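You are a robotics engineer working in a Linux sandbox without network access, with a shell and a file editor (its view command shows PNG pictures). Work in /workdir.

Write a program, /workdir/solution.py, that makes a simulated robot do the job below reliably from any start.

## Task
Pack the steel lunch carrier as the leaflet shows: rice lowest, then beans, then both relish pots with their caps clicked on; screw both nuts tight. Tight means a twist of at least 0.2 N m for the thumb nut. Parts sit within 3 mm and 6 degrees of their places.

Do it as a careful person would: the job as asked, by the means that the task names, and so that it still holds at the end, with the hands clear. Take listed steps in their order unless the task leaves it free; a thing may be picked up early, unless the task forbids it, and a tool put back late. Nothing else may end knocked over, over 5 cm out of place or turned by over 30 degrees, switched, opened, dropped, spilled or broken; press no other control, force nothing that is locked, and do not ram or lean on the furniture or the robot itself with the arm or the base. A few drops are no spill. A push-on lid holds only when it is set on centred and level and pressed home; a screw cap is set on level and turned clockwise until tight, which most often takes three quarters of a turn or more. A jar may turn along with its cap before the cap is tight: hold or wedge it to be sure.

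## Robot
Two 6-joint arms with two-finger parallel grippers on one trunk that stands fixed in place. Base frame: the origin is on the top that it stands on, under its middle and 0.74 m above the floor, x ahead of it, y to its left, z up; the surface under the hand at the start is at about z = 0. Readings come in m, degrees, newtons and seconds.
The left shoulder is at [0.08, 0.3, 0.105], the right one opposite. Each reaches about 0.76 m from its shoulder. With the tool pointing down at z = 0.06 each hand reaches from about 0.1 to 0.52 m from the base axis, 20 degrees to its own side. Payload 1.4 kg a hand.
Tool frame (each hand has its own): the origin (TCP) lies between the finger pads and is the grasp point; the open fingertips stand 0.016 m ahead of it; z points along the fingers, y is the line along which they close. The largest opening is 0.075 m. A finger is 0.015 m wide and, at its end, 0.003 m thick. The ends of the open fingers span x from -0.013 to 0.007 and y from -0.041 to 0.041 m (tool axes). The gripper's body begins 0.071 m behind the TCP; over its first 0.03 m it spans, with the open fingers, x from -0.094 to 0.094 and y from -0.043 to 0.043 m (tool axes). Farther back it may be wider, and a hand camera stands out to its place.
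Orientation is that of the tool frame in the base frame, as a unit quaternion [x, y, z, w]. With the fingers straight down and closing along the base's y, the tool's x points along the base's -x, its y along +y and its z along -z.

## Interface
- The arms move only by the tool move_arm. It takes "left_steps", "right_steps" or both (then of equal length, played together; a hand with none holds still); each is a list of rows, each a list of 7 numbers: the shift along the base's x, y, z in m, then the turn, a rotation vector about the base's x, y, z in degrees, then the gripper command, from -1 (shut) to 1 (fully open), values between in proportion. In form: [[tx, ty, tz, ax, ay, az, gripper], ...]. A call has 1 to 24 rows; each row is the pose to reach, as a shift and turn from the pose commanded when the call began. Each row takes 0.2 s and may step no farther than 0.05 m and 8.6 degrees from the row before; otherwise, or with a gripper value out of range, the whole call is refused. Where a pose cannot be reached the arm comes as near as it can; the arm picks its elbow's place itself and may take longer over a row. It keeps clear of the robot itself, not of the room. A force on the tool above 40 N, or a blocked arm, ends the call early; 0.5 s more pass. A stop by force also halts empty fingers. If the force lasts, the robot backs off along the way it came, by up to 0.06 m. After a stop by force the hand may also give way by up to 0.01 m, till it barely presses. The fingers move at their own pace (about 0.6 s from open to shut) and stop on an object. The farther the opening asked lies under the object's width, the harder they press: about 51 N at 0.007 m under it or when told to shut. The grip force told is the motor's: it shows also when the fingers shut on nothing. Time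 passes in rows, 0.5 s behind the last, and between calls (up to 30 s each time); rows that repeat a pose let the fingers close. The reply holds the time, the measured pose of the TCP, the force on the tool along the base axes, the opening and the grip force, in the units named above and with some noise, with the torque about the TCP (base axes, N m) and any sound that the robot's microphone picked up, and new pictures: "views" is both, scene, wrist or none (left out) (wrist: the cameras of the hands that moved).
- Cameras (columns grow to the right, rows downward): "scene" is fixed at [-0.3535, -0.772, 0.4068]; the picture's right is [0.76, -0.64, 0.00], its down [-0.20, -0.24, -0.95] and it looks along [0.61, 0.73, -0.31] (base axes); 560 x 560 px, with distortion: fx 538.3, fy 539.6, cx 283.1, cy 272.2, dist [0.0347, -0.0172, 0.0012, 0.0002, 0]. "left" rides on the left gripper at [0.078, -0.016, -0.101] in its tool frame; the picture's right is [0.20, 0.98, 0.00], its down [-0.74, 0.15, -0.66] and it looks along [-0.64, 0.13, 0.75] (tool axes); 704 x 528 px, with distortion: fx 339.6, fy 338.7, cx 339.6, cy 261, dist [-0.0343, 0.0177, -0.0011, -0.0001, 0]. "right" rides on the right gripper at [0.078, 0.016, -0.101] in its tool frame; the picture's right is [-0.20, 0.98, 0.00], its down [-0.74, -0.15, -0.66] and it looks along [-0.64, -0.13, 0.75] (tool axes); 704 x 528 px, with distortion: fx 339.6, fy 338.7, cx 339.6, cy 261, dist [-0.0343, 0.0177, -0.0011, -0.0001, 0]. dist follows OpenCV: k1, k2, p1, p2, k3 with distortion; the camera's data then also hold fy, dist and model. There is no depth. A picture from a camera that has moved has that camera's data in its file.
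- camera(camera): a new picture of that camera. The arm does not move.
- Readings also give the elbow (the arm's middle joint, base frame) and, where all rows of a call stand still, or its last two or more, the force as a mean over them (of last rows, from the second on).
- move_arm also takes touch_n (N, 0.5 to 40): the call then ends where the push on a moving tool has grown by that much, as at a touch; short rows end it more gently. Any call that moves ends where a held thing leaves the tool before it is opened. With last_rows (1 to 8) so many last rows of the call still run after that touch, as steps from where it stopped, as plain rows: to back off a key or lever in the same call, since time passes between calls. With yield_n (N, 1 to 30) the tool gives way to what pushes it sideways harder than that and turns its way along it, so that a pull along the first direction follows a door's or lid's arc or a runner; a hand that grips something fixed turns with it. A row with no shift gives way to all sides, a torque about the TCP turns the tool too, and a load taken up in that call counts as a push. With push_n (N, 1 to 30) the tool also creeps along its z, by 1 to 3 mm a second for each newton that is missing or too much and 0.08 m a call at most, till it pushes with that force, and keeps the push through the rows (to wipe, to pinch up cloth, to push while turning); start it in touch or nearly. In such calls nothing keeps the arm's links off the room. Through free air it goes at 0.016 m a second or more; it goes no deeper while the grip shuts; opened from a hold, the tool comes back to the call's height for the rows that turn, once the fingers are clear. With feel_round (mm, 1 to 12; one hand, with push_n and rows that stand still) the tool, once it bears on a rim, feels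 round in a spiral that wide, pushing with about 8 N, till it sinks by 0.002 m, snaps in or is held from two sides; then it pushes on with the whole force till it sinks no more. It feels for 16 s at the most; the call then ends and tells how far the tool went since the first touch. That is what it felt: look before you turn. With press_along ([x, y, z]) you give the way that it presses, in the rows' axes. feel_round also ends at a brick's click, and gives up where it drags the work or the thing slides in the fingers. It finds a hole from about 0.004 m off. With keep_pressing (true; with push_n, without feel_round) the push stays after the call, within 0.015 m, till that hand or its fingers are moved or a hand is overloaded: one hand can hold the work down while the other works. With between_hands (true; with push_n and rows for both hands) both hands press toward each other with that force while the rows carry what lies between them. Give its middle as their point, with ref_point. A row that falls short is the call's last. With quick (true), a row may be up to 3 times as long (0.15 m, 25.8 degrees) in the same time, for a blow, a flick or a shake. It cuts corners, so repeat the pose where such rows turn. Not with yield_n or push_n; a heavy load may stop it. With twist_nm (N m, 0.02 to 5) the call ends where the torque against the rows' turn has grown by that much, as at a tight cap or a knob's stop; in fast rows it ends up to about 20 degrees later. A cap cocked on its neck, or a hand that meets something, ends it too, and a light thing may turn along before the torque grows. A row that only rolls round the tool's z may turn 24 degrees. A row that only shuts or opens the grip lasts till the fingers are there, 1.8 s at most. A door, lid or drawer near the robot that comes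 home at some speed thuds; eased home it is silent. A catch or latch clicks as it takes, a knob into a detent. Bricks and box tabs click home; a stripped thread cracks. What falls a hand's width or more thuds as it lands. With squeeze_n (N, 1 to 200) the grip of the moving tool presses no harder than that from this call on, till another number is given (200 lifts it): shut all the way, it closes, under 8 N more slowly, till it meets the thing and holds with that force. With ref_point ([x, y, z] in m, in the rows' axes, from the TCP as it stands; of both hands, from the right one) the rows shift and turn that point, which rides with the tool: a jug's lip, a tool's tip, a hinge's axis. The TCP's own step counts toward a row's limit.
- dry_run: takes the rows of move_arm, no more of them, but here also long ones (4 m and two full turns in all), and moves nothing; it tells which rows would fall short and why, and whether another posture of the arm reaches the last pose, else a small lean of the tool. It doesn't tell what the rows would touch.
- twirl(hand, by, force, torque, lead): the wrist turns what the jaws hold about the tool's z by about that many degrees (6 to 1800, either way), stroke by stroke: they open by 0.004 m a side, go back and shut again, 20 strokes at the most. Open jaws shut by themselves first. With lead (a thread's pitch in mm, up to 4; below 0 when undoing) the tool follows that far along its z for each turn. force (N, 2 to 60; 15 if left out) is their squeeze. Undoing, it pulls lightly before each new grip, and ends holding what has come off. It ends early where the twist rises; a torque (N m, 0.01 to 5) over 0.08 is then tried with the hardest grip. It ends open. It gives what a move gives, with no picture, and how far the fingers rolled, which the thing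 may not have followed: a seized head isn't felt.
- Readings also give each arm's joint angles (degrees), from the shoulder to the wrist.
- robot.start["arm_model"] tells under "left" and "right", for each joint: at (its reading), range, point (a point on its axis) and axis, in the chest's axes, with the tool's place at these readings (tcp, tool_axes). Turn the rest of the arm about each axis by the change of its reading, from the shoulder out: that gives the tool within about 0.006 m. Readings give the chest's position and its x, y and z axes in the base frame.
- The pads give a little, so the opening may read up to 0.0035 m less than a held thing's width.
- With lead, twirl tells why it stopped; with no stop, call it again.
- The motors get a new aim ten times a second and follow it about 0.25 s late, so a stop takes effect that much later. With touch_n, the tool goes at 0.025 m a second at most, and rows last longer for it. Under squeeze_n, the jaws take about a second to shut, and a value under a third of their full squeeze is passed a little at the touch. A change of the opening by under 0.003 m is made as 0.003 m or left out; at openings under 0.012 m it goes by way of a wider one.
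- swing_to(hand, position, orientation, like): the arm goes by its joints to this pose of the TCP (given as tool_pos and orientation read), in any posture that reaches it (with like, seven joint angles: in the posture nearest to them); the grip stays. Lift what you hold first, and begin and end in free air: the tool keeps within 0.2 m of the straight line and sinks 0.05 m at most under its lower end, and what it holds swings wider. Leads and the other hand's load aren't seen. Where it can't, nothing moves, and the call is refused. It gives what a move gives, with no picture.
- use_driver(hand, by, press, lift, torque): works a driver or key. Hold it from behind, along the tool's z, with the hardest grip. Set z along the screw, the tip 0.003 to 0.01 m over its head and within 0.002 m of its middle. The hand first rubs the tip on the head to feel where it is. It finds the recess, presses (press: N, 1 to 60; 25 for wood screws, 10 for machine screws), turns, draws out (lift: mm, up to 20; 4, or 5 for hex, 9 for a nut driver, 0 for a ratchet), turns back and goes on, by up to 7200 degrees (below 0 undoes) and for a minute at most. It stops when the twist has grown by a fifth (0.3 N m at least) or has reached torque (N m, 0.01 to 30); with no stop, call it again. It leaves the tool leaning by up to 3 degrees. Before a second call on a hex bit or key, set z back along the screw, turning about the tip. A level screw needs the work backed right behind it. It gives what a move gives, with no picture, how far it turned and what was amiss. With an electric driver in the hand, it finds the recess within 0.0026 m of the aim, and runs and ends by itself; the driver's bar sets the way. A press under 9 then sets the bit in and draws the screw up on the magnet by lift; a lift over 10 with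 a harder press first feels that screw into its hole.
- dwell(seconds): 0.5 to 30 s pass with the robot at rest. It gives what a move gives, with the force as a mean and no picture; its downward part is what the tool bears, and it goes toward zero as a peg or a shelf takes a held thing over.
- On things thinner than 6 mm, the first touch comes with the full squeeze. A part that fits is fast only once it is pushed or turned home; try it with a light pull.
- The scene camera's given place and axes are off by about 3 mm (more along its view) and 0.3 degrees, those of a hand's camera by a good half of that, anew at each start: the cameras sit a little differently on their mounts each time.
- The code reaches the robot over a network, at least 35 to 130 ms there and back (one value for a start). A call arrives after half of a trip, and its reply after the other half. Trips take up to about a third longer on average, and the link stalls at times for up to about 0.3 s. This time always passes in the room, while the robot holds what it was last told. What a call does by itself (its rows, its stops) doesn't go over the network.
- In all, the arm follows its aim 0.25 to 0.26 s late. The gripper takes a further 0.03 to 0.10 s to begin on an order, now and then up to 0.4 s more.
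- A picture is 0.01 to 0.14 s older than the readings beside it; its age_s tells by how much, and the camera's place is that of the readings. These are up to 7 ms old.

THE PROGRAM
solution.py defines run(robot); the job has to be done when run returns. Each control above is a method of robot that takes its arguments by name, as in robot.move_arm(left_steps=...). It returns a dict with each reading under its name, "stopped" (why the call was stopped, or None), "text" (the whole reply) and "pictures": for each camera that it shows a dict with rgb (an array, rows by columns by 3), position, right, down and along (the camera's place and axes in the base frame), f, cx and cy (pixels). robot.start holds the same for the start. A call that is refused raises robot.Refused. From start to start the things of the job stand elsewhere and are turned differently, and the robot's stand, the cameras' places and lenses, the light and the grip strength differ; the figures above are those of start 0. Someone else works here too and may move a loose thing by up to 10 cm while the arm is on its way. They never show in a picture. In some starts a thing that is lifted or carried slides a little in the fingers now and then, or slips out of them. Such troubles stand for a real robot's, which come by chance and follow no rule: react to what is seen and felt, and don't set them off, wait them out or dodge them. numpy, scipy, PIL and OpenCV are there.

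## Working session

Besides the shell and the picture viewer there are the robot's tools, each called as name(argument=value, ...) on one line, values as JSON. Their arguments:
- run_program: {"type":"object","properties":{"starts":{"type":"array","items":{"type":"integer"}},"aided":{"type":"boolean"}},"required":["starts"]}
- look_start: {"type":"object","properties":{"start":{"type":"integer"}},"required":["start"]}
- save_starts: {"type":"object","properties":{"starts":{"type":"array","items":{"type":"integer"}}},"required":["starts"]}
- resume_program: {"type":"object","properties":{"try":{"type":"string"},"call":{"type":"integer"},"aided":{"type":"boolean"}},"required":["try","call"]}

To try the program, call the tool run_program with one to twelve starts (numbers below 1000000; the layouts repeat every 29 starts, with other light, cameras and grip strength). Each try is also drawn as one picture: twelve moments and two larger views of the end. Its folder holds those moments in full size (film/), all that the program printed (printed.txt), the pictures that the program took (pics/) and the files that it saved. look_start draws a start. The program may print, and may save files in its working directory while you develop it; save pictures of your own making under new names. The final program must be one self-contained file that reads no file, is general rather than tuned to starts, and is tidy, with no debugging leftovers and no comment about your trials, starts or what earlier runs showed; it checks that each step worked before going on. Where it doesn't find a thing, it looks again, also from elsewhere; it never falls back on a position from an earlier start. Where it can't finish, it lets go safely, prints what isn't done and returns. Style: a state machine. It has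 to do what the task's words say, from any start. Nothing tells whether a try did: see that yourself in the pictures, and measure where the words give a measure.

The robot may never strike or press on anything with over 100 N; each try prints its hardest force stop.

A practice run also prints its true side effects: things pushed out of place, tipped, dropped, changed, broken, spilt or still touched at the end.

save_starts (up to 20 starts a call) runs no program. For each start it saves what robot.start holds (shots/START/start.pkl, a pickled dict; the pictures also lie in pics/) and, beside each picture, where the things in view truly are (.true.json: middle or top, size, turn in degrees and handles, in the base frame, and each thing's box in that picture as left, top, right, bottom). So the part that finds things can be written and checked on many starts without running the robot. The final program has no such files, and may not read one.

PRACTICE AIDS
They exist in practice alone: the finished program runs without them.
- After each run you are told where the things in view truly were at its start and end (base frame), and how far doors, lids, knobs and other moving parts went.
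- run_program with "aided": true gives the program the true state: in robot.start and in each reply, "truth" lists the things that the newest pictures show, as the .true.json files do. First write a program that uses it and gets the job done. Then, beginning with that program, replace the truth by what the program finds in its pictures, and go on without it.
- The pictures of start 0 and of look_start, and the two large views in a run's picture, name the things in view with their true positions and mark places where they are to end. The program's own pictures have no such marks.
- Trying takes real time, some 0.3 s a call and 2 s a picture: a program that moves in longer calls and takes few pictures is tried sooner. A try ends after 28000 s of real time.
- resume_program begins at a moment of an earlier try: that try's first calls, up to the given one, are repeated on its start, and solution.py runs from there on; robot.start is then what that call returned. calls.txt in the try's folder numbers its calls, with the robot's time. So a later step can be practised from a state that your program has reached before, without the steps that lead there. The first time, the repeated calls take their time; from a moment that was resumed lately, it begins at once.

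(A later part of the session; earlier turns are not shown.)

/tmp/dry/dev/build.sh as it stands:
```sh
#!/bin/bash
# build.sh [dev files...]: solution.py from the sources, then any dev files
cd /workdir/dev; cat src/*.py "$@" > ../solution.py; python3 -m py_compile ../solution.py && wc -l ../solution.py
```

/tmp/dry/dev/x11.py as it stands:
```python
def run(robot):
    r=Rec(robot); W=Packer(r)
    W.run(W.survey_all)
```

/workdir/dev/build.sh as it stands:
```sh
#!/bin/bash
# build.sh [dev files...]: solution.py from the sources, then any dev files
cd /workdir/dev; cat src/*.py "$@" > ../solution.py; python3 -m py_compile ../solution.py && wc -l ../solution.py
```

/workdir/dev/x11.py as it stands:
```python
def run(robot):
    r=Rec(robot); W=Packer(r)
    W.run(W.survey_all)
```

run_program(starts=[101,102,104,105,106,107,108,109,110,111,112,113])

```text
start 101: the program ran to its end; ended at 1736 s after 913 calls; force stops 0; side effects: none; picture: runs/045_start101/film.png
truly, at the start (base frame, m): lunch carrier frame middle [0.268, -0.077, 0.084], turned -80.0 degrees; rice tin middle [0.205, 0.314, 0.031], turned 0.0 degrees; dished tin lid middle [0.363, 0.444, 0.015], turned 180.0 degrees; bean tin middle [0.205, 0.184, 0.031], turned 0.0 degrees; dished tin lid middle [0.363, 0.314, 0.015], turned 180.0 degrees; relish tin middle [0.205, 0.444, 0.031], turned 0.0 degrees; dished tin lid middle [0.363, 0.184, 0.015], turned 180.0 degrees; relish pot middle [0.162, -0.249, 0.02], turned -175.0 degrees; relish pot middle [0.167, -0.317, 0.02], turned -175.0 degrees; carrying bar middle [0.295, -0.283, 0.032], turned -85.0 degrees; red lunch spoon middle [0.332, -0.37, 0.078], turned -85.0 degrees; blue lunch fork middle [0.336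, -0.42, 0.077], turned -85.0 degrees; relish pot cap middle [0.229, -0.243, 0.013], turned -175.0 degrees; thumb nut middle [0.176, -0.423, 0.016], turned -175.0 degrees; relish pot cap middle [0.235, -0.311, 0.013], turned -175.0 degrees; thumb nut middle [0.244, -0.418, 0.016], turned -175.0 degrees
truly, at the end (base frame, m): lunch carrier frame middle [0.268, -0.077, 0.084], turned -80.0 degrees; rice tin middle [0.254, -0.08, 0.029], turned -80.0 degrees; dished tin lid middle [0.253, -0.079, 0.095], turned 132.0 degrees; bean tin middle [0.253, -0.079, 0.077], turned -80.0 degrees; dished tin lid middle [0.254, -0.08, 0.047], turned 173.0 degrees; relish tin middle [0.254, -0.079, 0.124], turned -80.0 degrees; dished tin lid middle [0.254, -0.079, 0.143], turned 141.0 degrees; carrying bar middle [0.254, -0.08, 0.173], turned 100.0 degrees; red lunch spoon middle [0.319, -0.038, 0.076], turned 100.0 degrees; blue lunch fork middle [0.33, -0.096, 0.075], turned 100.0 degrees; thumb nut middle [0.265, -0.142, 0.163], turned 123.0 degrees; thumb nut middle [0.242, -0.016, 0.164], turned -11.0 degrees; large green board middle [0.275, 0.314, 0.004], turned -90.0 degrees; small green board middle [0.253, -0.332, 0.019], turned -85.0 degrees; green checked napkin middle [0.552, 0.398, 0.02], its own corners [[0.562, 0.414, 0.001], [0.458, 0.465, 0.001], [0.479, 0.312, 0.001], [0.632, 0.33, 0.011]], 27% lying open; lunch carrier leaflet middle [0.537, -0.082, 0.133], turned -90.0 degrees
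left relish pot: the relish pot has slid in the fingers
left thumb nut: the left thumb nut does not go home
The lunch carrier is packed.

start 102: the program ran to its end; ended at 1795 s after 966 calls; force stops 0; side effects: none; picture: runs/045_start102/film.png
truly, at the start (base frame, m): lunch carrier frame middle [0.223, -0.078, 0.084], turned -93.0 degrees; rice tin middle [0.205, 0.314, 0.031], turned 0.0 degrees; dished tin lid middle [0.363, 0.444, 0.015], turned 180.0 degrees; bean tin middle [0.205, 0.184, 0.031], turned 0.0 degrees; dished tin lid middle [0.363, 0.314, 0.015], turned 180.0 degrees; relish tin middle [0.205, 0.444, 0.031], turned 0.0 degrees; dished tin lid middle [0.363, 0.184, 0.015], turned 180.0 degrees; relish pot middle [0.162, -0.292, 0.02], turned 179.0 degrees; carrying bar middle [0.293, -0.271, 0.032], turned -91.0 degrees; red lunch spoon middle [0.321, -0.361, 0.078], turned -91.0 degrees; blue lunch fork middle [0.32, -0.411, 0.077], turned -91.0 degrees; thumb nut middle [0.161, -0.399, 0.016], turned 179.0 degrees; relish pot cap middle [0.23, -0.293, 0.013], turned 179.0 degrees; thumb nut middle [0.228, -0.4, 0.016], turned 179.0 degrees; large green board middle [0.275, 0.314, 0.004], turned -90.0 degrees; small green board middle [0.247, -0.315, 0.019], turned -91.0 degrees
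truly, at the end (base frame, m): lunch carrier frame middle [0.222, -0.078, 0.084], turned -94.0 degrees; rice tin middle [0.208, -0.077, 0.029], turned -94.0 degrees; dished tin lid middle [0.209, -0.077, 0.047], turned 126.0 degrees; bean tin middle [0.208, -0.076, 0.077], turned -94.0 degrees; dished tin lid middle [0.209, -0.075, 0.095], turned 132.0 degrees; relish tin middle [0.209, -0.077, 0.124], turned -94.0 degrees; dished tin lid middle [0.209, -0.076, 0.143], turned 118.0 degrees; carrying bar middle [0.209, -0.077, 0.173], turned -94.0 degrees; red lunch spoon middle [0.281, -0.051, 0.076], turned 87.0 degrees; blue lunch fork middle [0.278, -0.111, 0.075], turned 86.0 degrees; thumb nut middle [0.212, -0.013, 0.164], turned -100.0 degrees; thumb nut middle [0.204, -0.141, 0.163], turned 99.0 degrees; large green board middle [0.275, 0.314, 0.004], turned -90.0 degrees; small green board middle [0.247, -0.315, 0.019], turned -91.0 degrees; green checked napkin middle [0.552, 0.398, 0.02], its own corners [[0.562, 0.414, 0.001], [0.458, 0.465, 0.001], [0.479, 0.312, 0.001], [0.632, 0.33, 0.011]], 27% lying open; lunch carrier leaflet middle [0.537, -0.066, 0.133], turned -91.0 degrees
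cap of the left relish pot: the cap has slid in the fingers
carrying bar: the carrying bar does not go home
The lunch carrier is packed.

start 104: the program ran to its end; ended at 1997 s after 1086 calls; force stops 0; side effects: none; picture: runs/045_start104/film.png
truly, at the start (base frame, m): lunch carrier frame middle [0.208, -0.083, 0.084], turned -95.0 degrees; rice tin middle [0.205, 0.314, 0.031], turned 0.0 degrees; dished tin lid middle [0.363, 0.444, 0.015], turned 180.0 degrees; bean tin middle [0.205, 0.184, 0.031], turned 0.0 degrees; dished tin lid middle [0.363, 0.314, 0.015], turned 180.0 degrees; relish tin middle [0.205, 0.444, 0.031], turned 0.0 degrees; dished tin lid middle [0.363, 0.184, 0.015], turned 180.0 degrees; relish pot middle [0.161, -0.308, 0.02], turned 179.0 degrees; carrying bar middle [0.291, -0.288, 0.032], turned -91.0 degrees; red lunch spoon middle [0.319, -0.379, 0.078], turned -91.0 degrees; blue lunch fork middle [0.318, -0.429, 0.077], turned -91.0 degrees; relish pot cap middle [0.23, -0.242, 0.013], turned 179.0 degrees; thumb nut middle [0.158, -0.415, 0.016], turned 179.0 degrees; relish pot cap middle [0.229, -0.31, 0.013], turned 179.0 degrees; thumb nut middle [0.226, -0.416, 0.016], turned 179.0 degrees; large green board middle [0.275, 0.314, 0.004], turned -90.0 degrees
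truly, at the end (base frame, m): lunch carrier frame middle [0.207, -0.082, 0.084], turned -95.0 degrees; rice tin middle [0.192, -0.081, 0.029], turned -96.0 degrees; dished tin lid middle [0.193, -0.08, 0.095], turned 117.0 degrees; bean tin middle [0.193, -0.08, 0.077], turned -95.0 degrees; dished tin lid middle [0.193, -0.081, 0.047], turned 156.0 degrees; relish tin middle [0.193, -0.081, 0.124], turned -95.0 degrees; dished tin lid middle [0.193, -0.081, 0.143], turned 125.0 degrees; carrying bar middle [0.193, -0.081, 0.173], turned -95.0 degrees; red lunch spoon middle [0.267, -0.057, 0.076], turned 85.0 degrees; blue lunch fork middle [0.262, -0.117, 0.075], turned 85.0 degrees; thumb nut middle [0.187, -0.145, 0.163], turned -172.0 degrees; thumb nut middle [0.198, -0.017, 0.164], turned -2.0 degrees; large green board middle [0.275, 0.314, 0.004], turned -90.0 degrees; small green board middle [0.245, -0.332, 0.019], turned -91.0 degrees; green checked napkin middle [0.552, 0.398, 0.02], its own corners [[0.562, 0.414, 0.001], [0.458, 0.465, 0.001], [0.479, 0.312, 0.001], [0.632, 0.33, 0.011]], 27% lying open; lunch carrier leaflet middle [0.542, -0.084, 0.133], turned -90.0 degrees
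rice tin: the rice tin does not sit in its place
cap of the right relish pot: the cap of the right relish pot does not go home
cap of the right relish pot: the cap of the right relish pot does not go home
cap of the right relish pot: the cap of the right relish pot does not go home
cap of the right relish pot: the cap of the right relish pot does not go home
cap of the right relish pot: the cap of the right relish pot does not go home
cap of the right relish pot: the cap of the right relish pot does not go home
cap of the right relish pot: the cap of the right relish pot does not go home
cap of the right relish pot: the cap of the right relish pot does not go home
lid of the relish tin: the lid is not in the fingers
fork: the fork does not go in
The lunch carrier is packed.

start 105: the program ran to its end; ended at 1743 s after 936 calls; force stops 0; side effects: none; picture: runs/045_start105/film.png
truly, at the start (base frame, m): lunch carrier frame middle [0.267, -0.072, 0.084], turned -85.0 degrees; rice tin middle [0.205, 0.314, 0.031], turned 0.0 degrees; dished tin lid middle [0.363, 0.444, 0.015], turned 180.0 degrees; bean tin middle [0.205, 0.184, 0.031], turned 0.0 degrees; dished tin lid middle [0.363, 0.314, 0.015], turned 180.0 degrees; relish tin middle [0.205, 0.444, 0.031], turned 0.0 degrees; dished tin lid middle [0.363, 0.184, 0.015], turned 180.0 degrees; relish pot middle [0.159, -0.253, 0.02], turned -177.0 degrees; relish pot middle [0.162, -0.32, 0.02], turned -177.0 degrees; carrying bar middle [0.291, -0.291, 0.032], turned -87.0 degrees; red lunch spoon middle [0.326, -0.379, 0.078], turned -87.0 degrees; blue lunch fork middle [0.328, -0.429, 0.077], turned -87.0 degrees; relish pot cap middle [0.227, -0.249, 0.013], turned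 -177.0 degrees; thumb nut middle [0.168, -0.427, 0.016], turned -177.0 degrees; relish pot cap middle [0.23, -0.317, 0.013], turned -177.0 degrees; thumb nut middle [0.236, -0.424, 0.016], turned -177.0 degrees
truly, at the end (base frame, m): lunch carrier frame middle [0.266, -0.071, 0.084], turned -86.0 degrees; rice tin middle [0.252, -0.073, 0.029], turned -85.0 degrees; dished tin lid middle [0.253, -0.073, 0.047], turned 143.0 degrees; bean tin middle [0.252, -0.072, 0.077], turned -86.0 degrees; dished tin lid middle [0.253, -0.072, 0.095], turned 151.0 degrees; relish tin middle [0.251, -0.073, 0.124], turned -85.0 degrees; dished tin lid middle [0.252, -0.073, 0.143], turned 134.0 degrees; carrying bar middle [0.253, -0.072, 0.173], turned -86.0 degrees; blue lunch fork middle [0.326, -0.097, 0.075], turned 94.0 degrees; thumb nut middle [0.257, -0.136, 0.163], turned 163.0 degrees; thumb nut middle [0.247, -0.009, 0.164], turned -10.0 degrees; large green board middle [0.275, 0.314, 0.004], turned -90.0 degrees; small green board middle [0.248, -0.338, 0.019], turned -87.0 degrees; green checked napkin middle [0.552, 0.398, 0.02], its own corners [[0.562, 0.414, 0.001], [0.458, 0.465, 0.001], [0.479, 0.312, 0.001], [0.632, 0.33, 0.011]], 27% lying open; lunch carrier leaflet middle [0.535, -0.076, 0.133], turned -90.0 degrees
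cap of the left relish pot: the cap of the left relish pot does not go home
fork: the fork does not go in
The lunch carrier is packed.

start 106: the program ran to its end; ended at 1791 s after 941 calls; force stops 0; side effects: none; picture: runs/045_start106/film.png
truly, at the start (base frame, m): lunch carrier frame middle [0.238, -0.074, 0.084], turned -88.0 degrees; rice tin middle [0.205, 0.314, 0.031], turned 0.0 degrees; dished tin lid middle [0.363, 0.444, 0.015], turned 180.0 degrees; bean tin middle [0.205, 0.184, 0.031], turned 0.0 degrees; dished tin lid middle [0.363, 0.314, 0.015], turned 180.0 degrees; relish tin middle [0.205, 0.444, 0.031], turned 0.0 degrees; dished tin lid middle [0.363, 0.184, 0.015], turned 180.0 degrees; relish pot middle [0.16, -0.289, 0.02], turned 180.0 degrees; carrying bar middle [0.29, -0.266, 0.032], turned -90.0 degrees; red lunch spoon middle [0.32, -0.356, 0.078], turned -90.0 degrees; blue lunch fork middle [0.32, -0.406, 0.077], turned -90.0 degrees; thumb nut middle [0.16, -0.396, 0.016], turned 180.0 degrees; relish pot cap middle [0.228, -0.289, 0.013], turned 180.0 degrees; thumb nut middle [0.228, -0.396, 0.016], turned 180.0 degrees; large green board middle [0.275, 0.314, 0.004], turned -90.0 degrees; small green board middle [0.245, -0.311, 0.019], turned -90.0 degrees
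truly, at the end (base frame, m): lunch carrier frame middle [0.238, -0.074, 0.084], turned -88.0 degrees; rice tin middle [0.223, -0.074, 0.029], turned -88.0 degrees; dished tin lid middle [0.224, -0.075, 0.095], turned 125.0 degrees; bean tin middle [0.224, -0.075, 0.077], turned -88.0 degrees; dished tin lid middle [0.223, -0.073, 0.047], turned 163.0 degrees; relish tin middle [0.224, -0.075, 0.124], turned -88.0 degrees; dished tin lid middle [0.225, -0.073, 0.143], turned 139.0 degrees; carrying bar middle [0.224, -0.075, 0.173], turned -88.0 degrees; thumb nut middle [0.226, -0.139, 0.163], turned 162.0 degrees; thumb nut middle [0.221, -0.011, 0.164], turned -11.0 degrees; large green board middle [0.275, 0.314, 0.004], turned -90.0 degrees; small green board middle [0.245, -0.311, 0.019], turned -90.0 degrees; green checked napkin middle [0.552, 0.398, 0.02], its own corners [[0.562, 0.414, 0.001], [0.458, 0.465, 0.001], [0.479, 0.312, 0.001], [0.632, 0.33, 0.011]], 27% lying open; lunch carrier leaflet middle [0.534, -0.114, 0.133], turned -90.0 degrees
rice tin: the rice tin does not go in
left thumb nut: the hand has no room to turn the nut
The lunch carrier is packed.

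start 107: the program ran to its end; ended at 1707 s after 923 calls; force stops 0; side effects: none; picture: runs/045_start107/film.png
truly, at the start (base frame, m): lunch carrier frame middle [0.269, -0.086, 0.084], turned -91.0 degrees; rice tin middle [0.205, 0.314, 0.031], turned 0.0 degrees; dished tin lid middle [0.363, 0.444, 0.015], turned 180.0 degrees; bean tin middle [0.205, 0.184, 0.031], turned 0.0 degrees; dished tin lid middle [0.363, 0.314, 0.015], turned 180.0 degrees; relish tin middle [0.205, 0.444, 0.031], turned 0.0 degrees; dished tin lid middle [0.363, 0.184, 0.015], turned 180.0 degrees; relish pot middle [0.157, -0.238, 0.02], turned -175.0 degrees; relish pot middle [0.163, -0.305, 0.02], turned -175.0 degrees; carrying bar middle [0.29, -0.272, 0.032], turned -85.0 degrees; red lunch spoon middle [0.328, -0.359, 0.078], turned -85.0 degrees; blue lunch fork middle [0.332, -0.409, 0.077], turned -85.0 degrees; relish pot cap middle [0.225, -0.232, 0.013], turned -175.0 degrees; thumb nut middle [0.171, -0.412, 0.016], turned -175.0 degrees; relish pot cap middle [0.23, -0.3, 0.013], turned -175.0 degrees; thumb nut middle [0.239, -0.406, 0.016], turned -175.0 degrees
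truly, at the end (base frame, m): lunch carrier frame middle [0.269, -0.086, 0.084], turned -92.0 degrees; rice tin middle [0.254, -0.085, 0.029], turned -92.0 degrees; dished tin lid middle [0.255, -0.085, 0.095], turned 121.0 degrees; bean tin middle [0.255, -0.085, 0.077], turned -92.0 degrees; dished tin lid middle [0.254, -0.085, 0.047], turned 159.0 degrees; relish tin middle [0.255, -0.085, 0.124], turned -92.0 degrees; dished tin lid middle [0.255, -0.085, 0.143], turned 133.0 degrees; carrying bar middle [0.255, -0.086, 0.173], turned -92.0 degrees; red lunch spoon middle [0.327, -0.058, 0.076], turned 89.0 degrees; blue lunch fork middle [0.325, -0.119, 0.075], turned 88.0 degrees; thumb nut middle [0.252, -0.149, 0.163], turned 37.0 degrees; thumb nut middle [0.256, -0.022, 0.164], turned -16.0 degrees; large green board middle [0.275, 0.314, 0.004], turned -90.0 degrees; small green board middle [0.249, -0.32, 0.019], turned -85.0 degrees; green checked napkin middle [0.552, 0.398, 0.02], its own corners [[0.562, 0.414, 0.001], [0.458, 0.465, 0.001], [0.479, 0.312, 0.001], [0.632, 0.33, 0.011]], 27% lying open; lunch carrier leaflet middle [0.522, -0.111, 0.133], turned -88.0 degrees
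rice tin: the rice tin is not in the fingers
The lunch carrier is packed.

start 108: the program ran to its end; ended at 1845 s after 1062 calls; force stops 0; side effects: none; picture: runs/045_start108/film.png
truly, at the start (base frame, m): lunch carrier frame middle [0.258, -0.083, 0.084], turned -95.0 degrees; rice tin middle [0.205, 0.314, 0.031], turned 0.0 degrees; dished tin lid middle [0.363, 0.444, 0.015], turned 180.0 degrees; bean tin middle [0.205, 0.184, 0.031], turned 0.0 degrees; dished tin lid middle [0.363, 0.314, 0.015], turned 180.0 degrees; relish tin middle [0.205, 0.444, 0.031], turned 0.0 degrees; dished tin lid middle [0.363, 0.184, 0.015], turned 180.0 degrees; relish pot middle [0.167, -0.292, 0.02], turned 179.0 degrees; carrying bar middle [0.297, -0.271, 0.032], turned -91.0 degrees; red lunch spoon middle [0.326, -0.362, 0.078], turned -91.0 degrees; blue lunch fork middle [0.325, -0.412, 0.077], turned -91.0 degrees; relish pot cap middle [0.236, -0.225, 0.013], turned 179.0 degrees; thumb nut middle [0.165, -0.399, 0.016], turned 179.0 degrees; relish pot cap middle [0.235, -0.293, 0.013], turned 179.0 degrees; thumb nut middle [0.233, -0.4, 0.016], turned 179.0 degrees; large green board middle [0.275, 0.314, 0.004], turned -90.0 degrees
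truly, at the end (base frame, m): lunch carrier frame middle [0.257, -0.083, 0.084], turned -95.0 degrees; rice tin middle [0.243, -0.081, 0.029], turned -95.0 degrees; dished tin lid middle [0.243, -0.082, 0.095], turned 119.0 degrees; bean tin middle [0.243, -0.082, 0.077], turned -95.0 degrees; dished tin lid middle [0.242, -0.08, 0.047], turned 157.0 degrees; relish tin middle [0.243, -0.082, 0.124], turned -95.0 degrees; dished tin lid middle [0.244, -0.081, 0.143], turned 140.0 degrees; carrying bar middle [0.243, -0.083, 0.173], turned -95.0 degrees; red lunch spoon middle [0.316, -0.058, 0.076], turned 86.0 degrees; blue lunch fork middle [0.311, -0.118, 0.075], turned 85.0 degrees; thumb nut middle [0.248, -0.018, 0.164], turned -105.0 degrees; thumb nut middle [0.237, -0.146, 0.163], turned 66.0 degrees; large green board middle [0.275, 0.314, 0.004], turned -90.0 degrees; small green board middle [0.251, -0.316, 0.019], turned -91.0 degrees; green checked napkin middle [0.552, 0.398, 0.02], its own corners [[0.562, 0.414, 0.001], [0.458, 0.465, 0.001], [0.479, 0.312, 0.001], [0.632, 0.33, 0.011]], 27% lying open; lunch carrier leaflet middle [0.511, -0.112, 0.133], turned -92.0 degrees
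rice tin: the rice tin does not go in
left relish pot: the relish pot is not where it was
left relish pot: the relish pot does not sit in its place
carrying bar: the carrying bar does not go home
left thumb nut: the left thumb nut does not go home
The lunch carrier is packed.

start 109: the program ran to its end; ended at 1806 s after 991 calls; force stops 0; side effects: none; picture: runs/045_start109/film.png
truly, at the start (base frame, m): lunch carrier frame middle [0.267, -0.075, 0.084], turned -86.0 degrees; rice tin middle [0.205, 0.314, 0.031], turned 0.0 degrees; dished tin lid middle [0.363, 0.444, 0.015], turned 180.0 degrees; bean tin middle [0.205, 0.184, 0.031], turned 0.0 degrees; dished tin lid middle [0.363, 0.314, 0.015], turned 180.0 degrees; relish tin middle [0.205, 0.444, 0.031], turned 0.0 degrees; dished tin lid middle [0.363, 0.184, 0.015], turned 180.0 degrees; relish pot middle [0.16, -0.289, 0.02], turned 180.0 degrees; carrying bar middle [0.29, -0.266, 0.032], turned -90.0 degrees; red lunch spoon middle [0.32, -0.356, 0.078], turned -90.0 degrees; blue lunch fork middle [0.32, -0.406, 0.077], turned -90.0 degrees; relish pot cap middle [0.228, -0.221, 0.013], turned 180.0 degrees; thumb nut middle [0.16, -0.396, 0.016], turned 180.0 degrees; relish pot cap middle [0.228, -0.289, 0.013], turned 180.0 degrees; thumb nut middle [0.228, -0.396, 0.016], turned 180.0 degrees; large green board middle [0.275, 0.314, 0.004], turned -90.0 degrees
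truly, at the end (base frame, m): lunch carrier frame middle [0.266, -0.074, 0.084], turned -86.0 degrees; rice tin middle [0.252, -0.075, 0.029], turned -86.0 degrees; dished tin lid middle [0.252, -0.075, 0.047], turned 142.0 degrees; bean tin middle [0.251, -0.076, 0.077], turned -86.0 degrees; dished tin lid middle [0.251, -0.075, 0.095], turned 150.0 degrees; relish tin middle [0.252, -0.075, 0.124], turned -86.0 degrees; dished tin lid middle [0.253, -0.075, 0.143], turned 141.0 degrees; carrying bar middle [0.252, -0.076, 0.173], turned -86.0 degrees; red lunch spoon middle [0.321, -0.04, 0.076], turned 94.0 degrees; blue lunch fork middle [0.326, -0.1, 0.075], turned 94.0 degrees; thumb nut middle [0.256, -0.139, 0.163], turned 145.0 degrees; thumb nut middle [0.247, -0.012, 0.164], turned -12.0 degrees; large green board middle [0.275, 0.314, 0.004], turned -90.0 degrees; small green board middle [0.245, -0.311, 0.019], turned -90.0 degrees; green checked napkin middle [0.552, 0.398, 0.02], its own corners [[0.562, 0.414, 0.001], [0.458, 0.465, 0.001], [0.479, 0.312, 0.001], [0.632, 0.33, 0.011]], 27% lying open; lunch carrier leaflet middle [0.538, -0.073, 0.133], turned -90.0 degrees
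relish tin: the relish tin does not sit in its place
relish tin: the relish tin does not go in
fork: the fork does not go in
The lunch carrier is packed.

start 110: the program ran to its end; ended at 1744 s after 903 calls; force stops 0; side effects: none; picture: runs/045_start110/film.png
truly, at the start (base frame, m): lunch carrier frame middle [0.218, -0.084, 0.084], turned -94.0 degrees; rice tin middle [0.205, 0.314, 0.031], turned 0.0 degrees; dished tin lid middle [0.363, 0.444, 0.015], turned 180.0 degrees; bean tin middle [0.205, 0.184, 0.031], turned 0.0 degrees; dished tin lid middle [0.363, 0.314, 0.015], turned 180.0 degrees; relish tin middle [0.205, 0.444, 0.031], turned 0.0 degrees; dished tin lid middle [0.363, 0.184, 0.015], turned 180.0 degrees; relish pot middle [0.16, -0.289, 0.02], turned 180.0 degrees; carrying bar middle [0.29, -0.266, 0.032], turned -90.0 degrees; red lunch spoon middle [0.32, -0.356, 0.078], turned -90.0 degrees; blue lunch fork middle [0.32, -0.406, 0.077], turned -90.0 degrees; relish pot cap middle [0.228, -0.221, 0.013], turned 180.0 degrees; thumb nut middle [0.16, -0.396, 0.016], turned 180.0 degrees; relish pot cap middle [0.228, -0.289, 0.013], turned 180.0 degrees; thumb nut middle [0.228, -0.396, 0.016], turned 180.0 degrees; large green board middle [0.275, 0.314, 0.004], turned -90.0 degrees
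truly, at the end (base frame, m): lunch carrier frame middle [0.217, -0.083, 0.084], turned -94.0 degrees; rice tin middle [0.203, -0.082, 0.029], turned -94.0 degrees; dished tin lid middle [0.204, -0.082, 0.047], turned 134.0 degrees; bean tin middle [0.202, -0.082, 0.077], turned -95.0 degrees; dished tin lid middle [0.205, -0.082, 0.143], turned 110.0 degrees; relish tin middle [0.203, -0.082, 0.124], turned -94.0 degrees; dished tin lid middle [0.203, -0.083, 0.095], turned 157.0 degrees; carrying bar middle [0.204, -0.082, 0.173], turned -94.0 degrees; red lunch spoon middle [0.276, -0.058, 0.076], turned 87.0 degrees; blue lunch fork middle [0.272, -0.118, 0.075], turned 86.0 degrees; thumb nut middle [0.198, -0.146, 0.163], turned 131.0 degrees; thumb nut middle [0.208, -0.018, 0.164], turned -13.0 degrees; large green board middle [0.275, 0.314, 0.004], turned -90.0 degrees; small green board middle [0.245, -0.311, 0.019], turned -90.0 degrees; green checked napkin middle [0.552, 0.398, 0.02], its own corners [[0.562, 0.414, 0.001], [0.458, 0.465, 0.001], [0.479, 0.312, 0.001], [0.632, 0.33, 0.011]], 27% lying open; lunch carrier leaflet middle [0.535, -0.076, 0.133], turned -90.0 degrees
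left thumb nut: the left thumb nut does not go home
The lunch carrier is packed.

start 111: the program ran to its end; ended at 1665 s after 944 calls; force stops 0; side effects: none; picture: runs/045_start111/film.png
truly, at the start (base frame, m): lunch carrier frame middle [0.246, -0.073, 0.084], turned -92.0 degrees; rice tin middle [0.205, 0.314, 0.031], turned 0.0 degrees; dished tin lid middle [0.363, 0.444, 0.015], turned 180.0 degrees; bean tin middle [0.205, 0.184, 0.031], turned 0.0 degrees; dished tin lid middle [0.363, 0.314, 0.015], turned 180.0 degrees; relish tin middle [0.205, 0.444, 0.031], turned 0.0 degrees; dished tin lid middle [0.363, 0.184, 0.015], turned 180.0 degrees; relish pot middle [0.16, -0.289, 0.02], turned 180.0 degrees; carrying bar middle [0.29, -0.266, 0.032], turned -90.0 degrees; red lunch spoon middle [0.32, -0.356, 0.078], turned -90.0 degrees; blue lunch fork middle [0.32, -0.406, 0.077], turned -90.0 degrees; relish pot cap middle [0.228, -0.221, 0.013], turned 180.0 degrees; thumb nut middle [0.16, -0.396, 0.016], turned 180.0 degrees; relish pot cap middle [0.228, -0.289, 0.013], turned 180.0 degrees; thumb nut middle [0.228, -0.396, 0.016], turned 180.0 degrees; large green board middle [0.275, 0.314, 0.004], turned -90.0 degrees
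truly, at the end (base frame, m): lunch carrier frame middle [0.246, -0.072, 0.084], turned -92.0 degrees; rice tin middle [0.232, -0.072, 0.029], turned -93.0 degrees; dished tin lid middle [0.232, -0.07, 0.143], turned 88.0 degrees; bean tin middle [0.232, -0.072, 0.077], turned -92.0 degrees; dished tin lid middle [0.232, -0.071, 0.047], turned 151.0 degrees; relish tin middle [0.232, -0.071, 0.124], turned -92.0 degrees; dished tin lid middle [0.232, -0.073, 0.095], turned 159.0 degrees; carrying bar middle [0.231, -0.072, 0.173], turned -92.0 degrees; red lunch spoon middle [0.304, -0.045, 0.076], turned 88.0 degrees; blue lunch fork middle [0.302, -0.105, 0.075], turned 88.0 degrees; thumb nut middle [0.234, -0.008, 0.164], turned -98.0 degrees; thumb nut middle [0.228, -0.136, 0.163], turned 107.0 degrees; large green board middle [0.275, 0.314, 0.004], turned -90.0 degrees; small green board middle [0.245, -0.311, 0.019], turned -90.0 degrees; green checked napkin middle [0.552, 0.398, 0.02], its own corners [[0.562, 0.414, 0.001], [0.458, 0.465, 0.001], [0.479, 0.312, 0.001], [0.632, 0.33, 0.011]], 27% lying open; lunch carrier leaflet middle [0.535, -0.076, 0.133], turned -90.0 degrees
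rice tin: the rice tin is not where it was
The lunch carrier is packed.

start 112: the program ran to its end; ended at 946 s after 450 calls; force stops 0; side effects: none; picture: runs/045_start112/film.png
truly, at the start (base frame, m): lunch carrier frame middle [0.243, -0.082, 0.084], turned -97.0 degrees; rice tin middle [0.205, 0.314, 0.031], turned 0.0 degrees; dished tin lid middle [0.363, 0.444, 0.015], turned 180.0 degrees; bean tin middle [0.205, 0.184, 0.031], turned 0.0 degrees; dished tin lid middle [0.363, 0.314, 0.015], turned 180.0 degrees; relish tin middle [0.205, 0.444, 0.031], turned 0.0 degrees; dished tin lid middle [0.363, 0.184, 0.015], turned 180.0 degrees; relish pot middle [0.16, -0.299, 0.02], turned -177.0 degrees; carrying bar middle [0.288, -0.269, 0.032], turned -87.0 degrees; red lunch spoon middle [0.323, -0.357, 0.078], turned -87.0 degrees; blue lunch fork middle [0.325, -0.407, 0.077], turned -87.0 degrees; thumb nut middle [0.165, -0.405, 0.016], turned -177.0 degrees; relish pot cap middle [0.227, -0.295, 0.013], turned -177.0 degrees; thumb nut middle [0.233, -0.402, 0.016], turned -177.0 degrees; large green board middle [0.275, 0.314, 0.004], turned -90.0 degrees; small green board middle [0.246, -0.316, 0.019], turned -87.0 degrees
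truly, at the end (base frame, m): lunch carrier frame middle [0.243, -0.082, 0.084], turned -97.0 degrees; rice tin middle [0.229, -0.08, 0.029], turned -97.0 degrees; dished tin lid middle [0.228, -0.08, 0.096], turned 116.0 degrees; bean tin middle [0.228, -0.08, 0.077], turned -97.0 degrees; dished tin lid middle [0.23, -0.08, 0.048], turned 144.0 degrees; relish tin middle [0.229, -0.081, 0.125], turned -97.0 degrees; dished tin lid middle [0.23, -0.081, 0.144], turned 130.0 degrees; carrying bar middle [0.279, -0.23, 0.016], turned -90.0 degrees; red lunch spoon middle [0.323, -0.357, 0.078], turned -87.0 degrees; blue lunch fork middle [0.325, -0.407, 0.077], turned -87.0 degrees; thumb nut middle [0.165, -0.405, 0.016], turned -177.0 degrees; thumb nut middle [0.233, -0.402, 0.016], turned -177.0 degrees; large green board middle [0.275, 0.314, 0.004], turned -90.0 degrees; small green board middle [0.246, -0.316, 0.019], turned -87.0 degrees; green checked napkin middle [0.552, 0.398, 0.02], its own corners [[0.562, 0.414, 0.001], [0.458, 0.465, 0.001], [0.479, 0.312, 0.001], [0.632, 0.33, 0.011]], 27% lying open; lunch carrier leaflet middle [0.52, -0.107, 0.133], turned -95.0 degrees
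lid of the rice tin: the lid is not in the fingers
bean tin: the bean tin is not in the fingers
bean tin: the bean tin is not in the fingers
relish tin: the relish tin is not in the fingers
carrying bar: the carrying bar is not in the fingers
carrying bar: the carrying bar was not found
Not done: carrying bar, left thumb nut, right thumb nut, tightening of the right thumb nut, tightening of the left thumb nut, second tightening of the right thumb nut, second tightening of the left thumb nut, spoon, fork

start 113: the program ran to its end; ended at 1748 s after 938 calls; force stops 0; side effects: none; picture: runs/045_start113/film.png
truly, at the start (base frame, m): lunch carrier frame middle [0.224, -0.082, 0.084], turned -84.0 degrees; rice tin middle [0.205, 0.314, 0.031], turned 0.0 degrees; dished tin lid middle [0.363, 0.444, 0.015], turned 180.0 degrees; bean tin middle [0.205, 0.184, 0.031], turned 0.0 degrees; dished tin lid middle [0.363, 0.314, 0.015], turned 180.0 degrees; relish tin middle [0.205, 0.444, 0.031], turned 0.0 degrees; dished tin lid middle [0.363, 0.184, 0.015], turned 180.0 degrees; relish pot middle [0.166, -0.235, 0.02], turned 178.0 degrees; relish pot middle [0.164, -0.303, 0.02], turned 178.0 degrees; carrying bar middle [0.295, -0.284, 0.032], turned -92.0 degrees; red lunch spoon middle [0.322, -0.375, 0.078], turned -92.0 degrees; blue lunch fork middle [0.321, -0.425, 0.077], turned -92.0 degrees; relish pot cap middle [0.234, -0.237, 0.013], turned 178.0 degrees; thumb nut middle [0.161, -0.41, 0.016], turned 178.0 degrees; relish pot cap middle [0.232, -0.305, 0.013], turned 178.0 degrees; thumb nut middle [0.229, -0.412, 0.016], turned 178.0 degrees
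truly, at the end (base frame, m): lunch carrier frame middle [0.223, -0.081, 0.084], turned -84.0 degrees; rice tin middle [0.208, -0.082, 0.029], turned -84.0 degrees; dished tin lid middle [0.209, -0.081, 0.047], turned 136.0 degrees; bean tin middle [0.209, -0.082, 0.077], turned -84.0 degrees; dished tin lid middle [0.209, -0.082, 0.095], turned 150.0 degrees; relish tin middle [0.209, -0.082, 0.124], turned -84.0 degrees; dished tin lid middle [0.209, -0.082, 0.143], turned 150.0 degrees; carrying bar middle [0.209, -0.083, 0.173], turned -84.0 degrees; red lunch spoon middle [0.276, -0.045, 0.076], turned 97.0 degrees; blue lunch fork middle [0.283, -0.105, 0.075], turned 96.0 degrees; thumb nut middle [0.215, -0.147, 0.163], turned 167.0 degrees; thumb nut middle [0.201, -0.019, 0.164], turned -8.0 degrees; large green board middle [0.275, 0.314, 0.004], turned -90.0 degrees; small green board middle [0.249, -0.328, 0.019], turned -92.0 degrees; green checked napkin middle [0.552, 0.398, 0.02], its own corners [[0.562, 0.414, 0.001], [0.458, 0.465, 0.001], [0.479, 0.312, 0.001], [0.632, 0.33, 0.011]], 27% lying open; lunch carrier leaflet middle [0.539, -0.107, 0.133], turned -91.0 degrees
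carrying bar: the right arm cannot reach there
The lunch carrier is packed.
```

View /workdir/runs/045_start112/film.png

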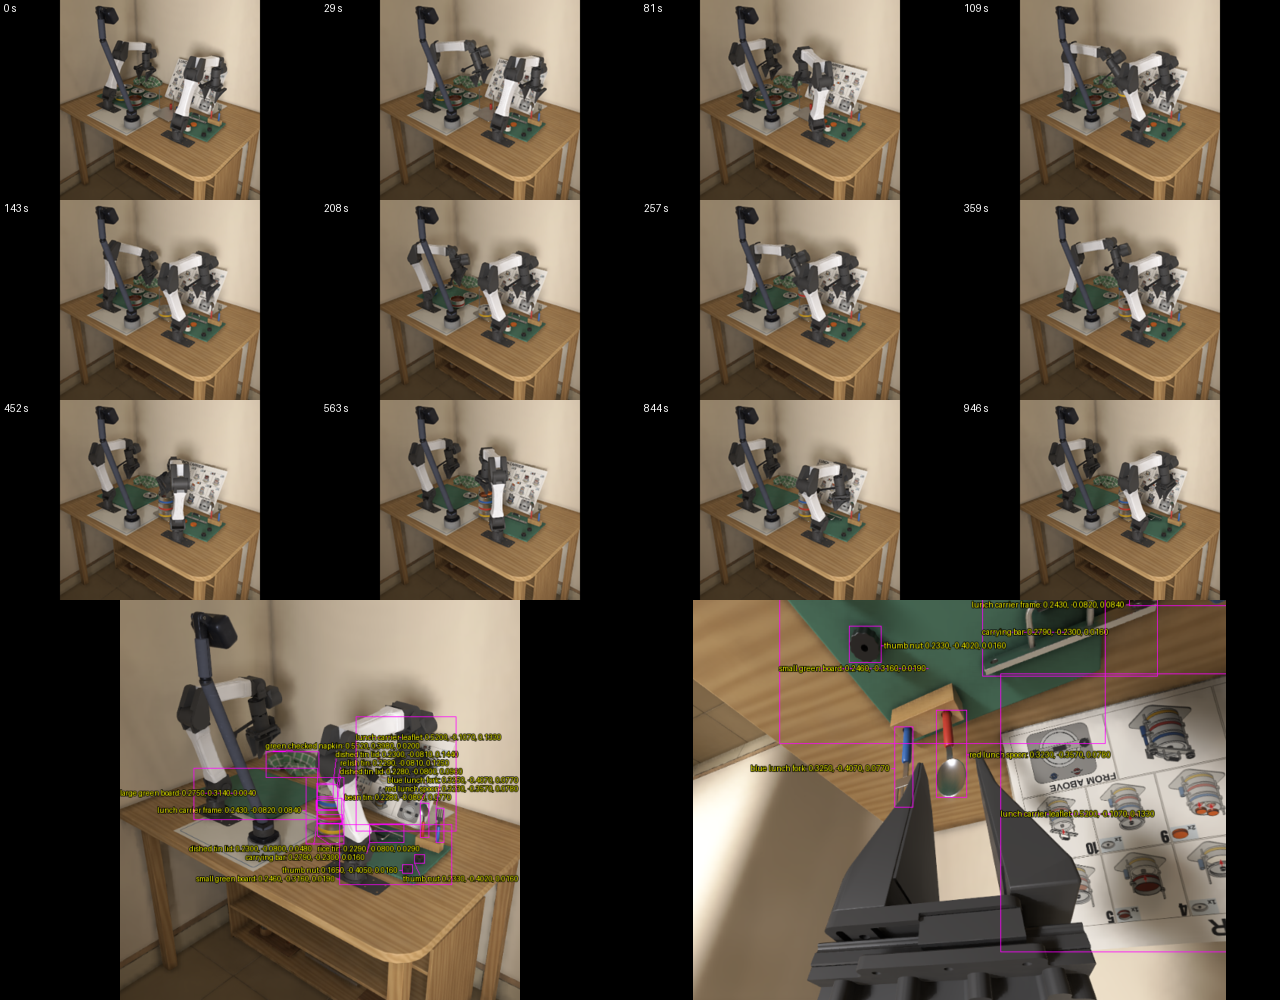

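```bash
cd /workdir/runs/045_start112; ls . film; ls pics | tail -40 | tr '\n' ' '; grep -n "" calls.txt | sed -n '400,435p' | cut -c1-200; ls ../045_start106/film
```

```text
.:
calls.txt
film
film.png
pics
printed.txt
solution.py

film:
00_0s.png
01_29s.png
02_81s.png
03_109s.png
04_143s.png
05_208s.png
06_257s.png
07_359s.png
08_452s.png
09_563s.png
10_844s.png
11_946s.png
398_right.json 398_right.png 413_right.json 413_right.png 418_left.json 418_left.png 423_left.json 423_left.png 426_left.json 426_left.png 429_left.json 429_left.png 444_left.json 444_left.png 449_right.json 449_right.png 458_right.json 458_right.png 463_right.json 463_right.png 466_right.json 466_right.png 470_right.json 470_right.png 473_right.json 473_right.png 477_right.json 477_right.png 480_right.json 480_right.png 484_right.json 484_right.png 487_right.json 487_right.png 491_right.json 491_right.png 494_right.json 494_right.png 498_right.json 498_right.png 400:400 624.0 s dwell
401:401 624.1 s camera
402:402 630.3 s move_arm
403:403 636.4 s move_arm
404:404 637.5 s dwell
405:405 637.6 s camera
406:406 639.2 s move_arm
407:407 640.2 s move_arm
408:408 641.2 s move_arm
409:409 642.1 s move_arm
410:410 643.1 s move_arm
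411:411 644.3 s move_arm
412:412 645.9 s move_arm
413:413 647.0 s dwell
414:414 647.0 s camera
415:415 650.8 s move_arm
416:416 652.0 s move_arm
417:417 653.4 s move_arm
418:418 654.4 s dwell
419:419 654.5 s camera
420:420 661.6 s move_arm
421:421 662.7 s dwell
422:422 662.8 s camera
423:423 671.0 s move_arm
424:424 672.0 s dwell
425:425 672.1 s camera
426:426 691.9 s move_arm
427:427 692.9 s dwell
428:428 693.0 s camera
429:429 709.6 s move_arm
430:430 710.8 s dwell
431:431 710.8 s camera
432:432 742.4 s move_arm
433:433 743.5 s dwell
434:434 743.5 s camera
435:435 776.5 s move_arm
00_0s.png
01_77s.png
02_117s.png
03_182s.png
04_292s.png
05_402s.png
06_624s.png
07_813s.png
08_1013s.png
09_1252s.png
10_1462s.png
11_1791s.png
```

```bash
cd /workdir/runs/045_start112/pics; python3 /workdir/dev/mont.py /tmp/m.png 2 0.9 449_right.png 458_right.png 463_right.png 466_right.png; cat /workdir/dev/mont.py; grep -h "carrying bar is not in" /workdir/runs/*/log.txt /workdir/runs/*/printed.txt | wc -l; grep -l "carrying bar is not in" /workdir/runs/*/log.txt
```

```text
import sys,cv2,numpy as np,os
# mont.py out cols scale [rot] files...
out,cols,sc=sys.argv[1],int(sys.argv[2]),float(sys.argv[3]); fs=sys.argv[4:]
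rot=fs[0]=='rot'; fs=fs[rot:]
ims=[]
for f in fs:
    im=cv2.imread(f)
    if rot: im=im[::-1,::-1].copy()
    im=cv2.resize(im,None,fx=sc,fy=sc,interpolation=cv2.INTER_CUBIC if sc>1 else cv2.INTER_AREA)
    cv2.putText(im,os.path.basename(f)[:-4],(4,16),0,.55,(0,255,255),1,cv2.LINE_AA); ims.append(im)
H=max(i.shape[0] for i in ims);W=max(i.shape[1] for i in ims)
ims=[cv2.copyMakeBorder(i,0,H-i.shape[0],0,W-i.shape[1],0) for i in ims]
while len(ims)%cols: ims.append(np.zeros_like(ims[0]))
cv2.imwrite(out,np.vstack([np.hstack(ims[i:i+cols]) for i in range(0,len(ims),cols)]))
7
/workdir/runs/035_start7/log.txt
/workdir/runs/041_start49/log.txt
/workdir/runs/044_start62/log.txt
```

View /tmp/m.png

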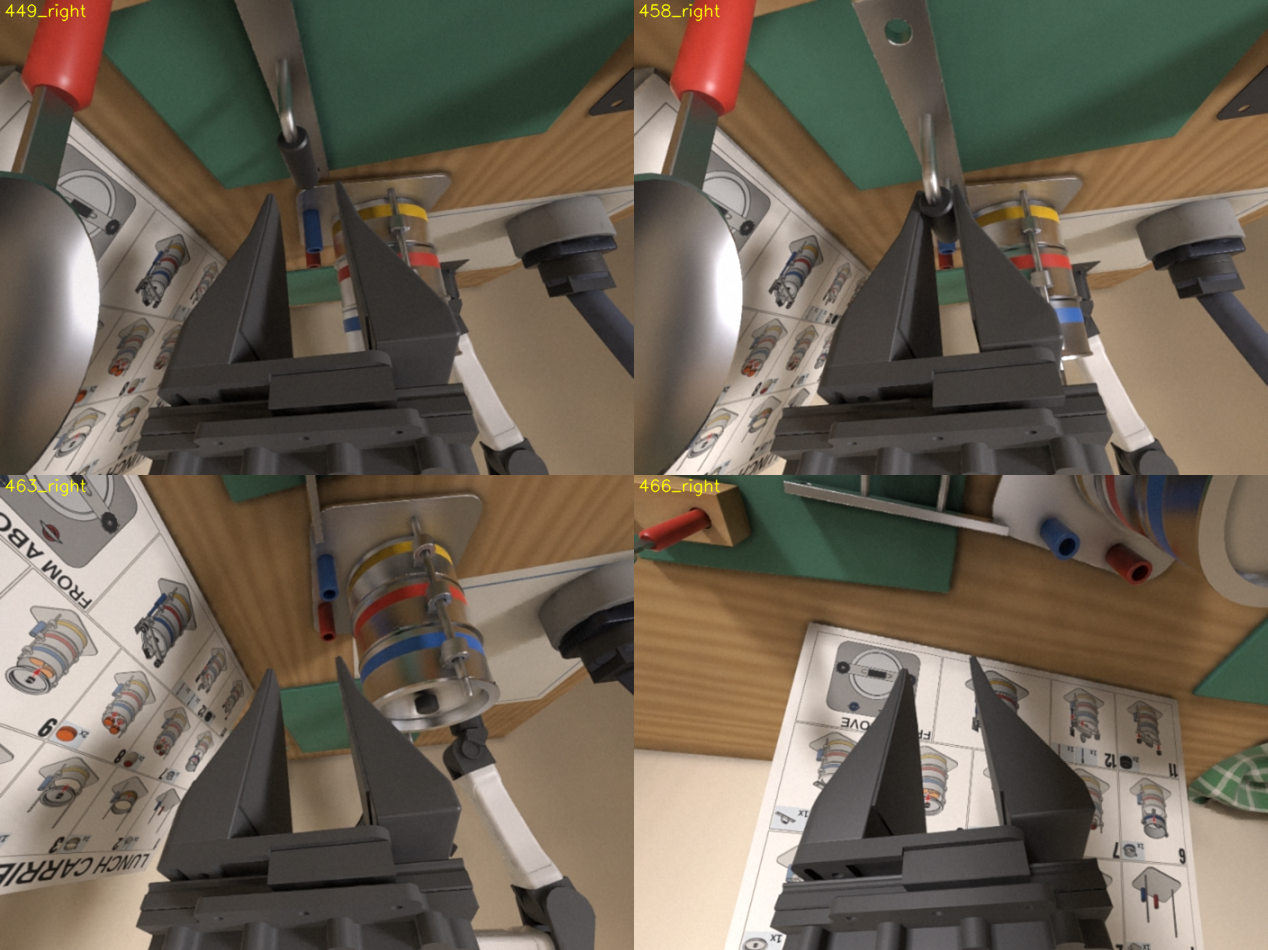

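```bash
cd /workdir/runs; python3 /workdir/dev/mont.py /tmp/m.png 3 0.62 rot $(ls 045_start105/pics/*right.png | sort -V | tail -1) $(ls 045_start106/pics/*right.png | sort -V | tail -1) $(ls 045_start104/pics/*right.png | sort -V | tail -1); ls 045_start104/pics/*.png | xargs -n1 basename | sort -V | sed 's/.png//; s/_right/r/; s/_left/l/' | tr '\n' ' '
```

```text
000l 000r 000_scene 003l 007l 011l 015l 019l 026r 030r 034r 038r 042r 048l 055l 059l 062l 081l 085l 088l 094l 098l 101l 125l 130l 135l 140l 143l 153l 157l 164l 168l 171l 185l 190l 197l 202l 205l 216l 221l 227l 231l 234l 252l 258r 264r 276r 282r 285r 300r 304r 311r 314r 324r 329r 335r 338r 358r 362r 369r 372r 380r 394r 397r 407r 418r 431r 440r 449r 466r 473r 476r 491r 495l 504l 507l 513l 516l 519l 530l 534r 540r 543r 546r 556r 560r 566r 570r 672r 677r 686r 690r 773r 776r 949r 952r 1054r 1058r 1070r 1073r 1083r 1087r 1095r 1099r 1113r 1117r 1124r 1128r 1138r 1150r 
```

View /tmp/m.png

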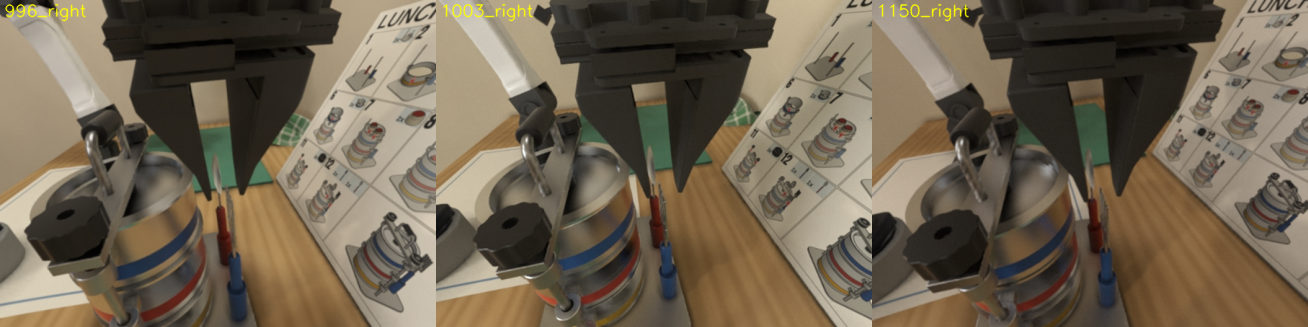

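```bash
cd /workdir/runs/045_start104/pics; python3 - <<'EOF'
import cv2,numpy as np
fs=[314,358,362,369,372,380,407,449,466,473,476,491]
ims=[]
for f in fs:
    im=cv2.imread(f'{f}_right.png')[::-1,::-1][230:500,200:520].copy()
    cv2.putText(im,str(f),(4,16),0,.55,(0,255,255),1); ims.append(im)
cv2.imwrite('/tmp/m.png',np.vstack([np.hstack(ims[i:i+4]) for i in (0,4,8)]))
EOF
```

```text
(no output)
```

View /tmp/m.png

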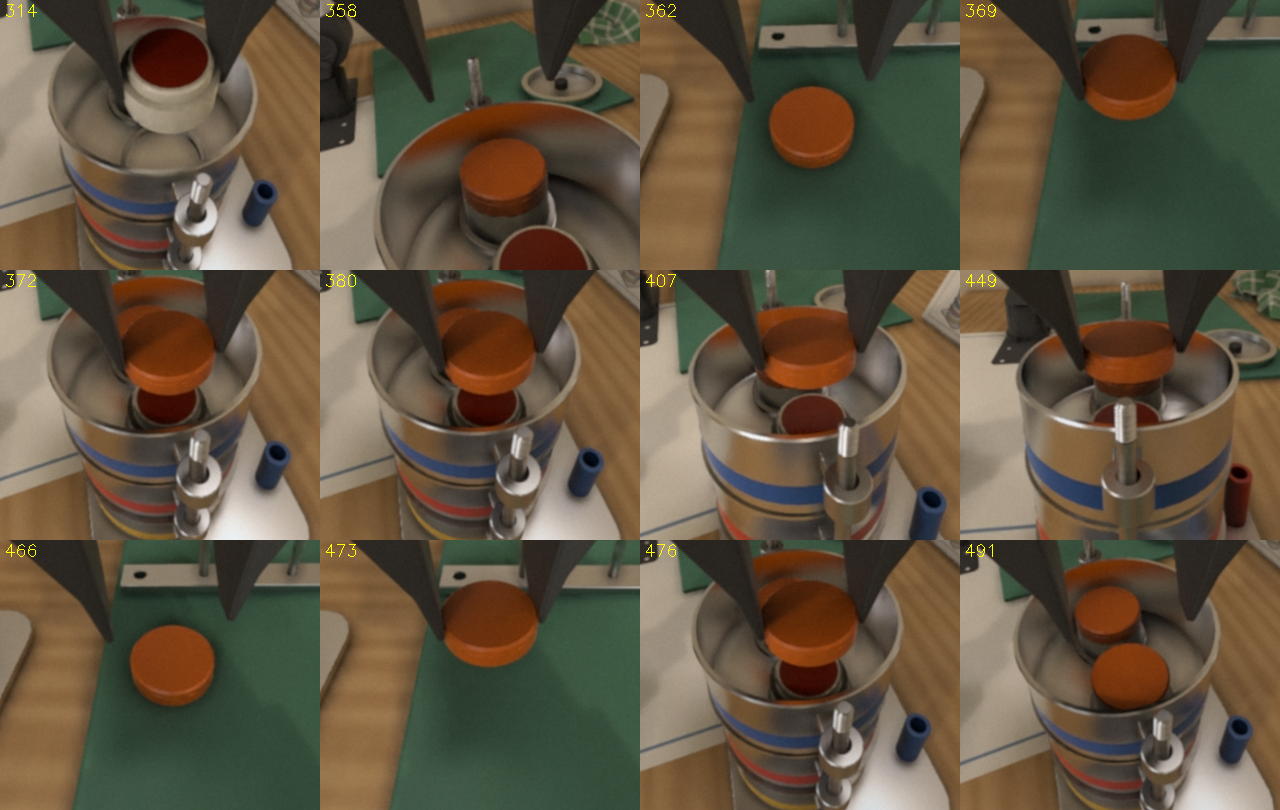

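```bash
cd /workdir/dev; cp ../solution.py final_v1.py; ./build.sh rec.py x11.py
```

```text
2025 ../solution.py
```

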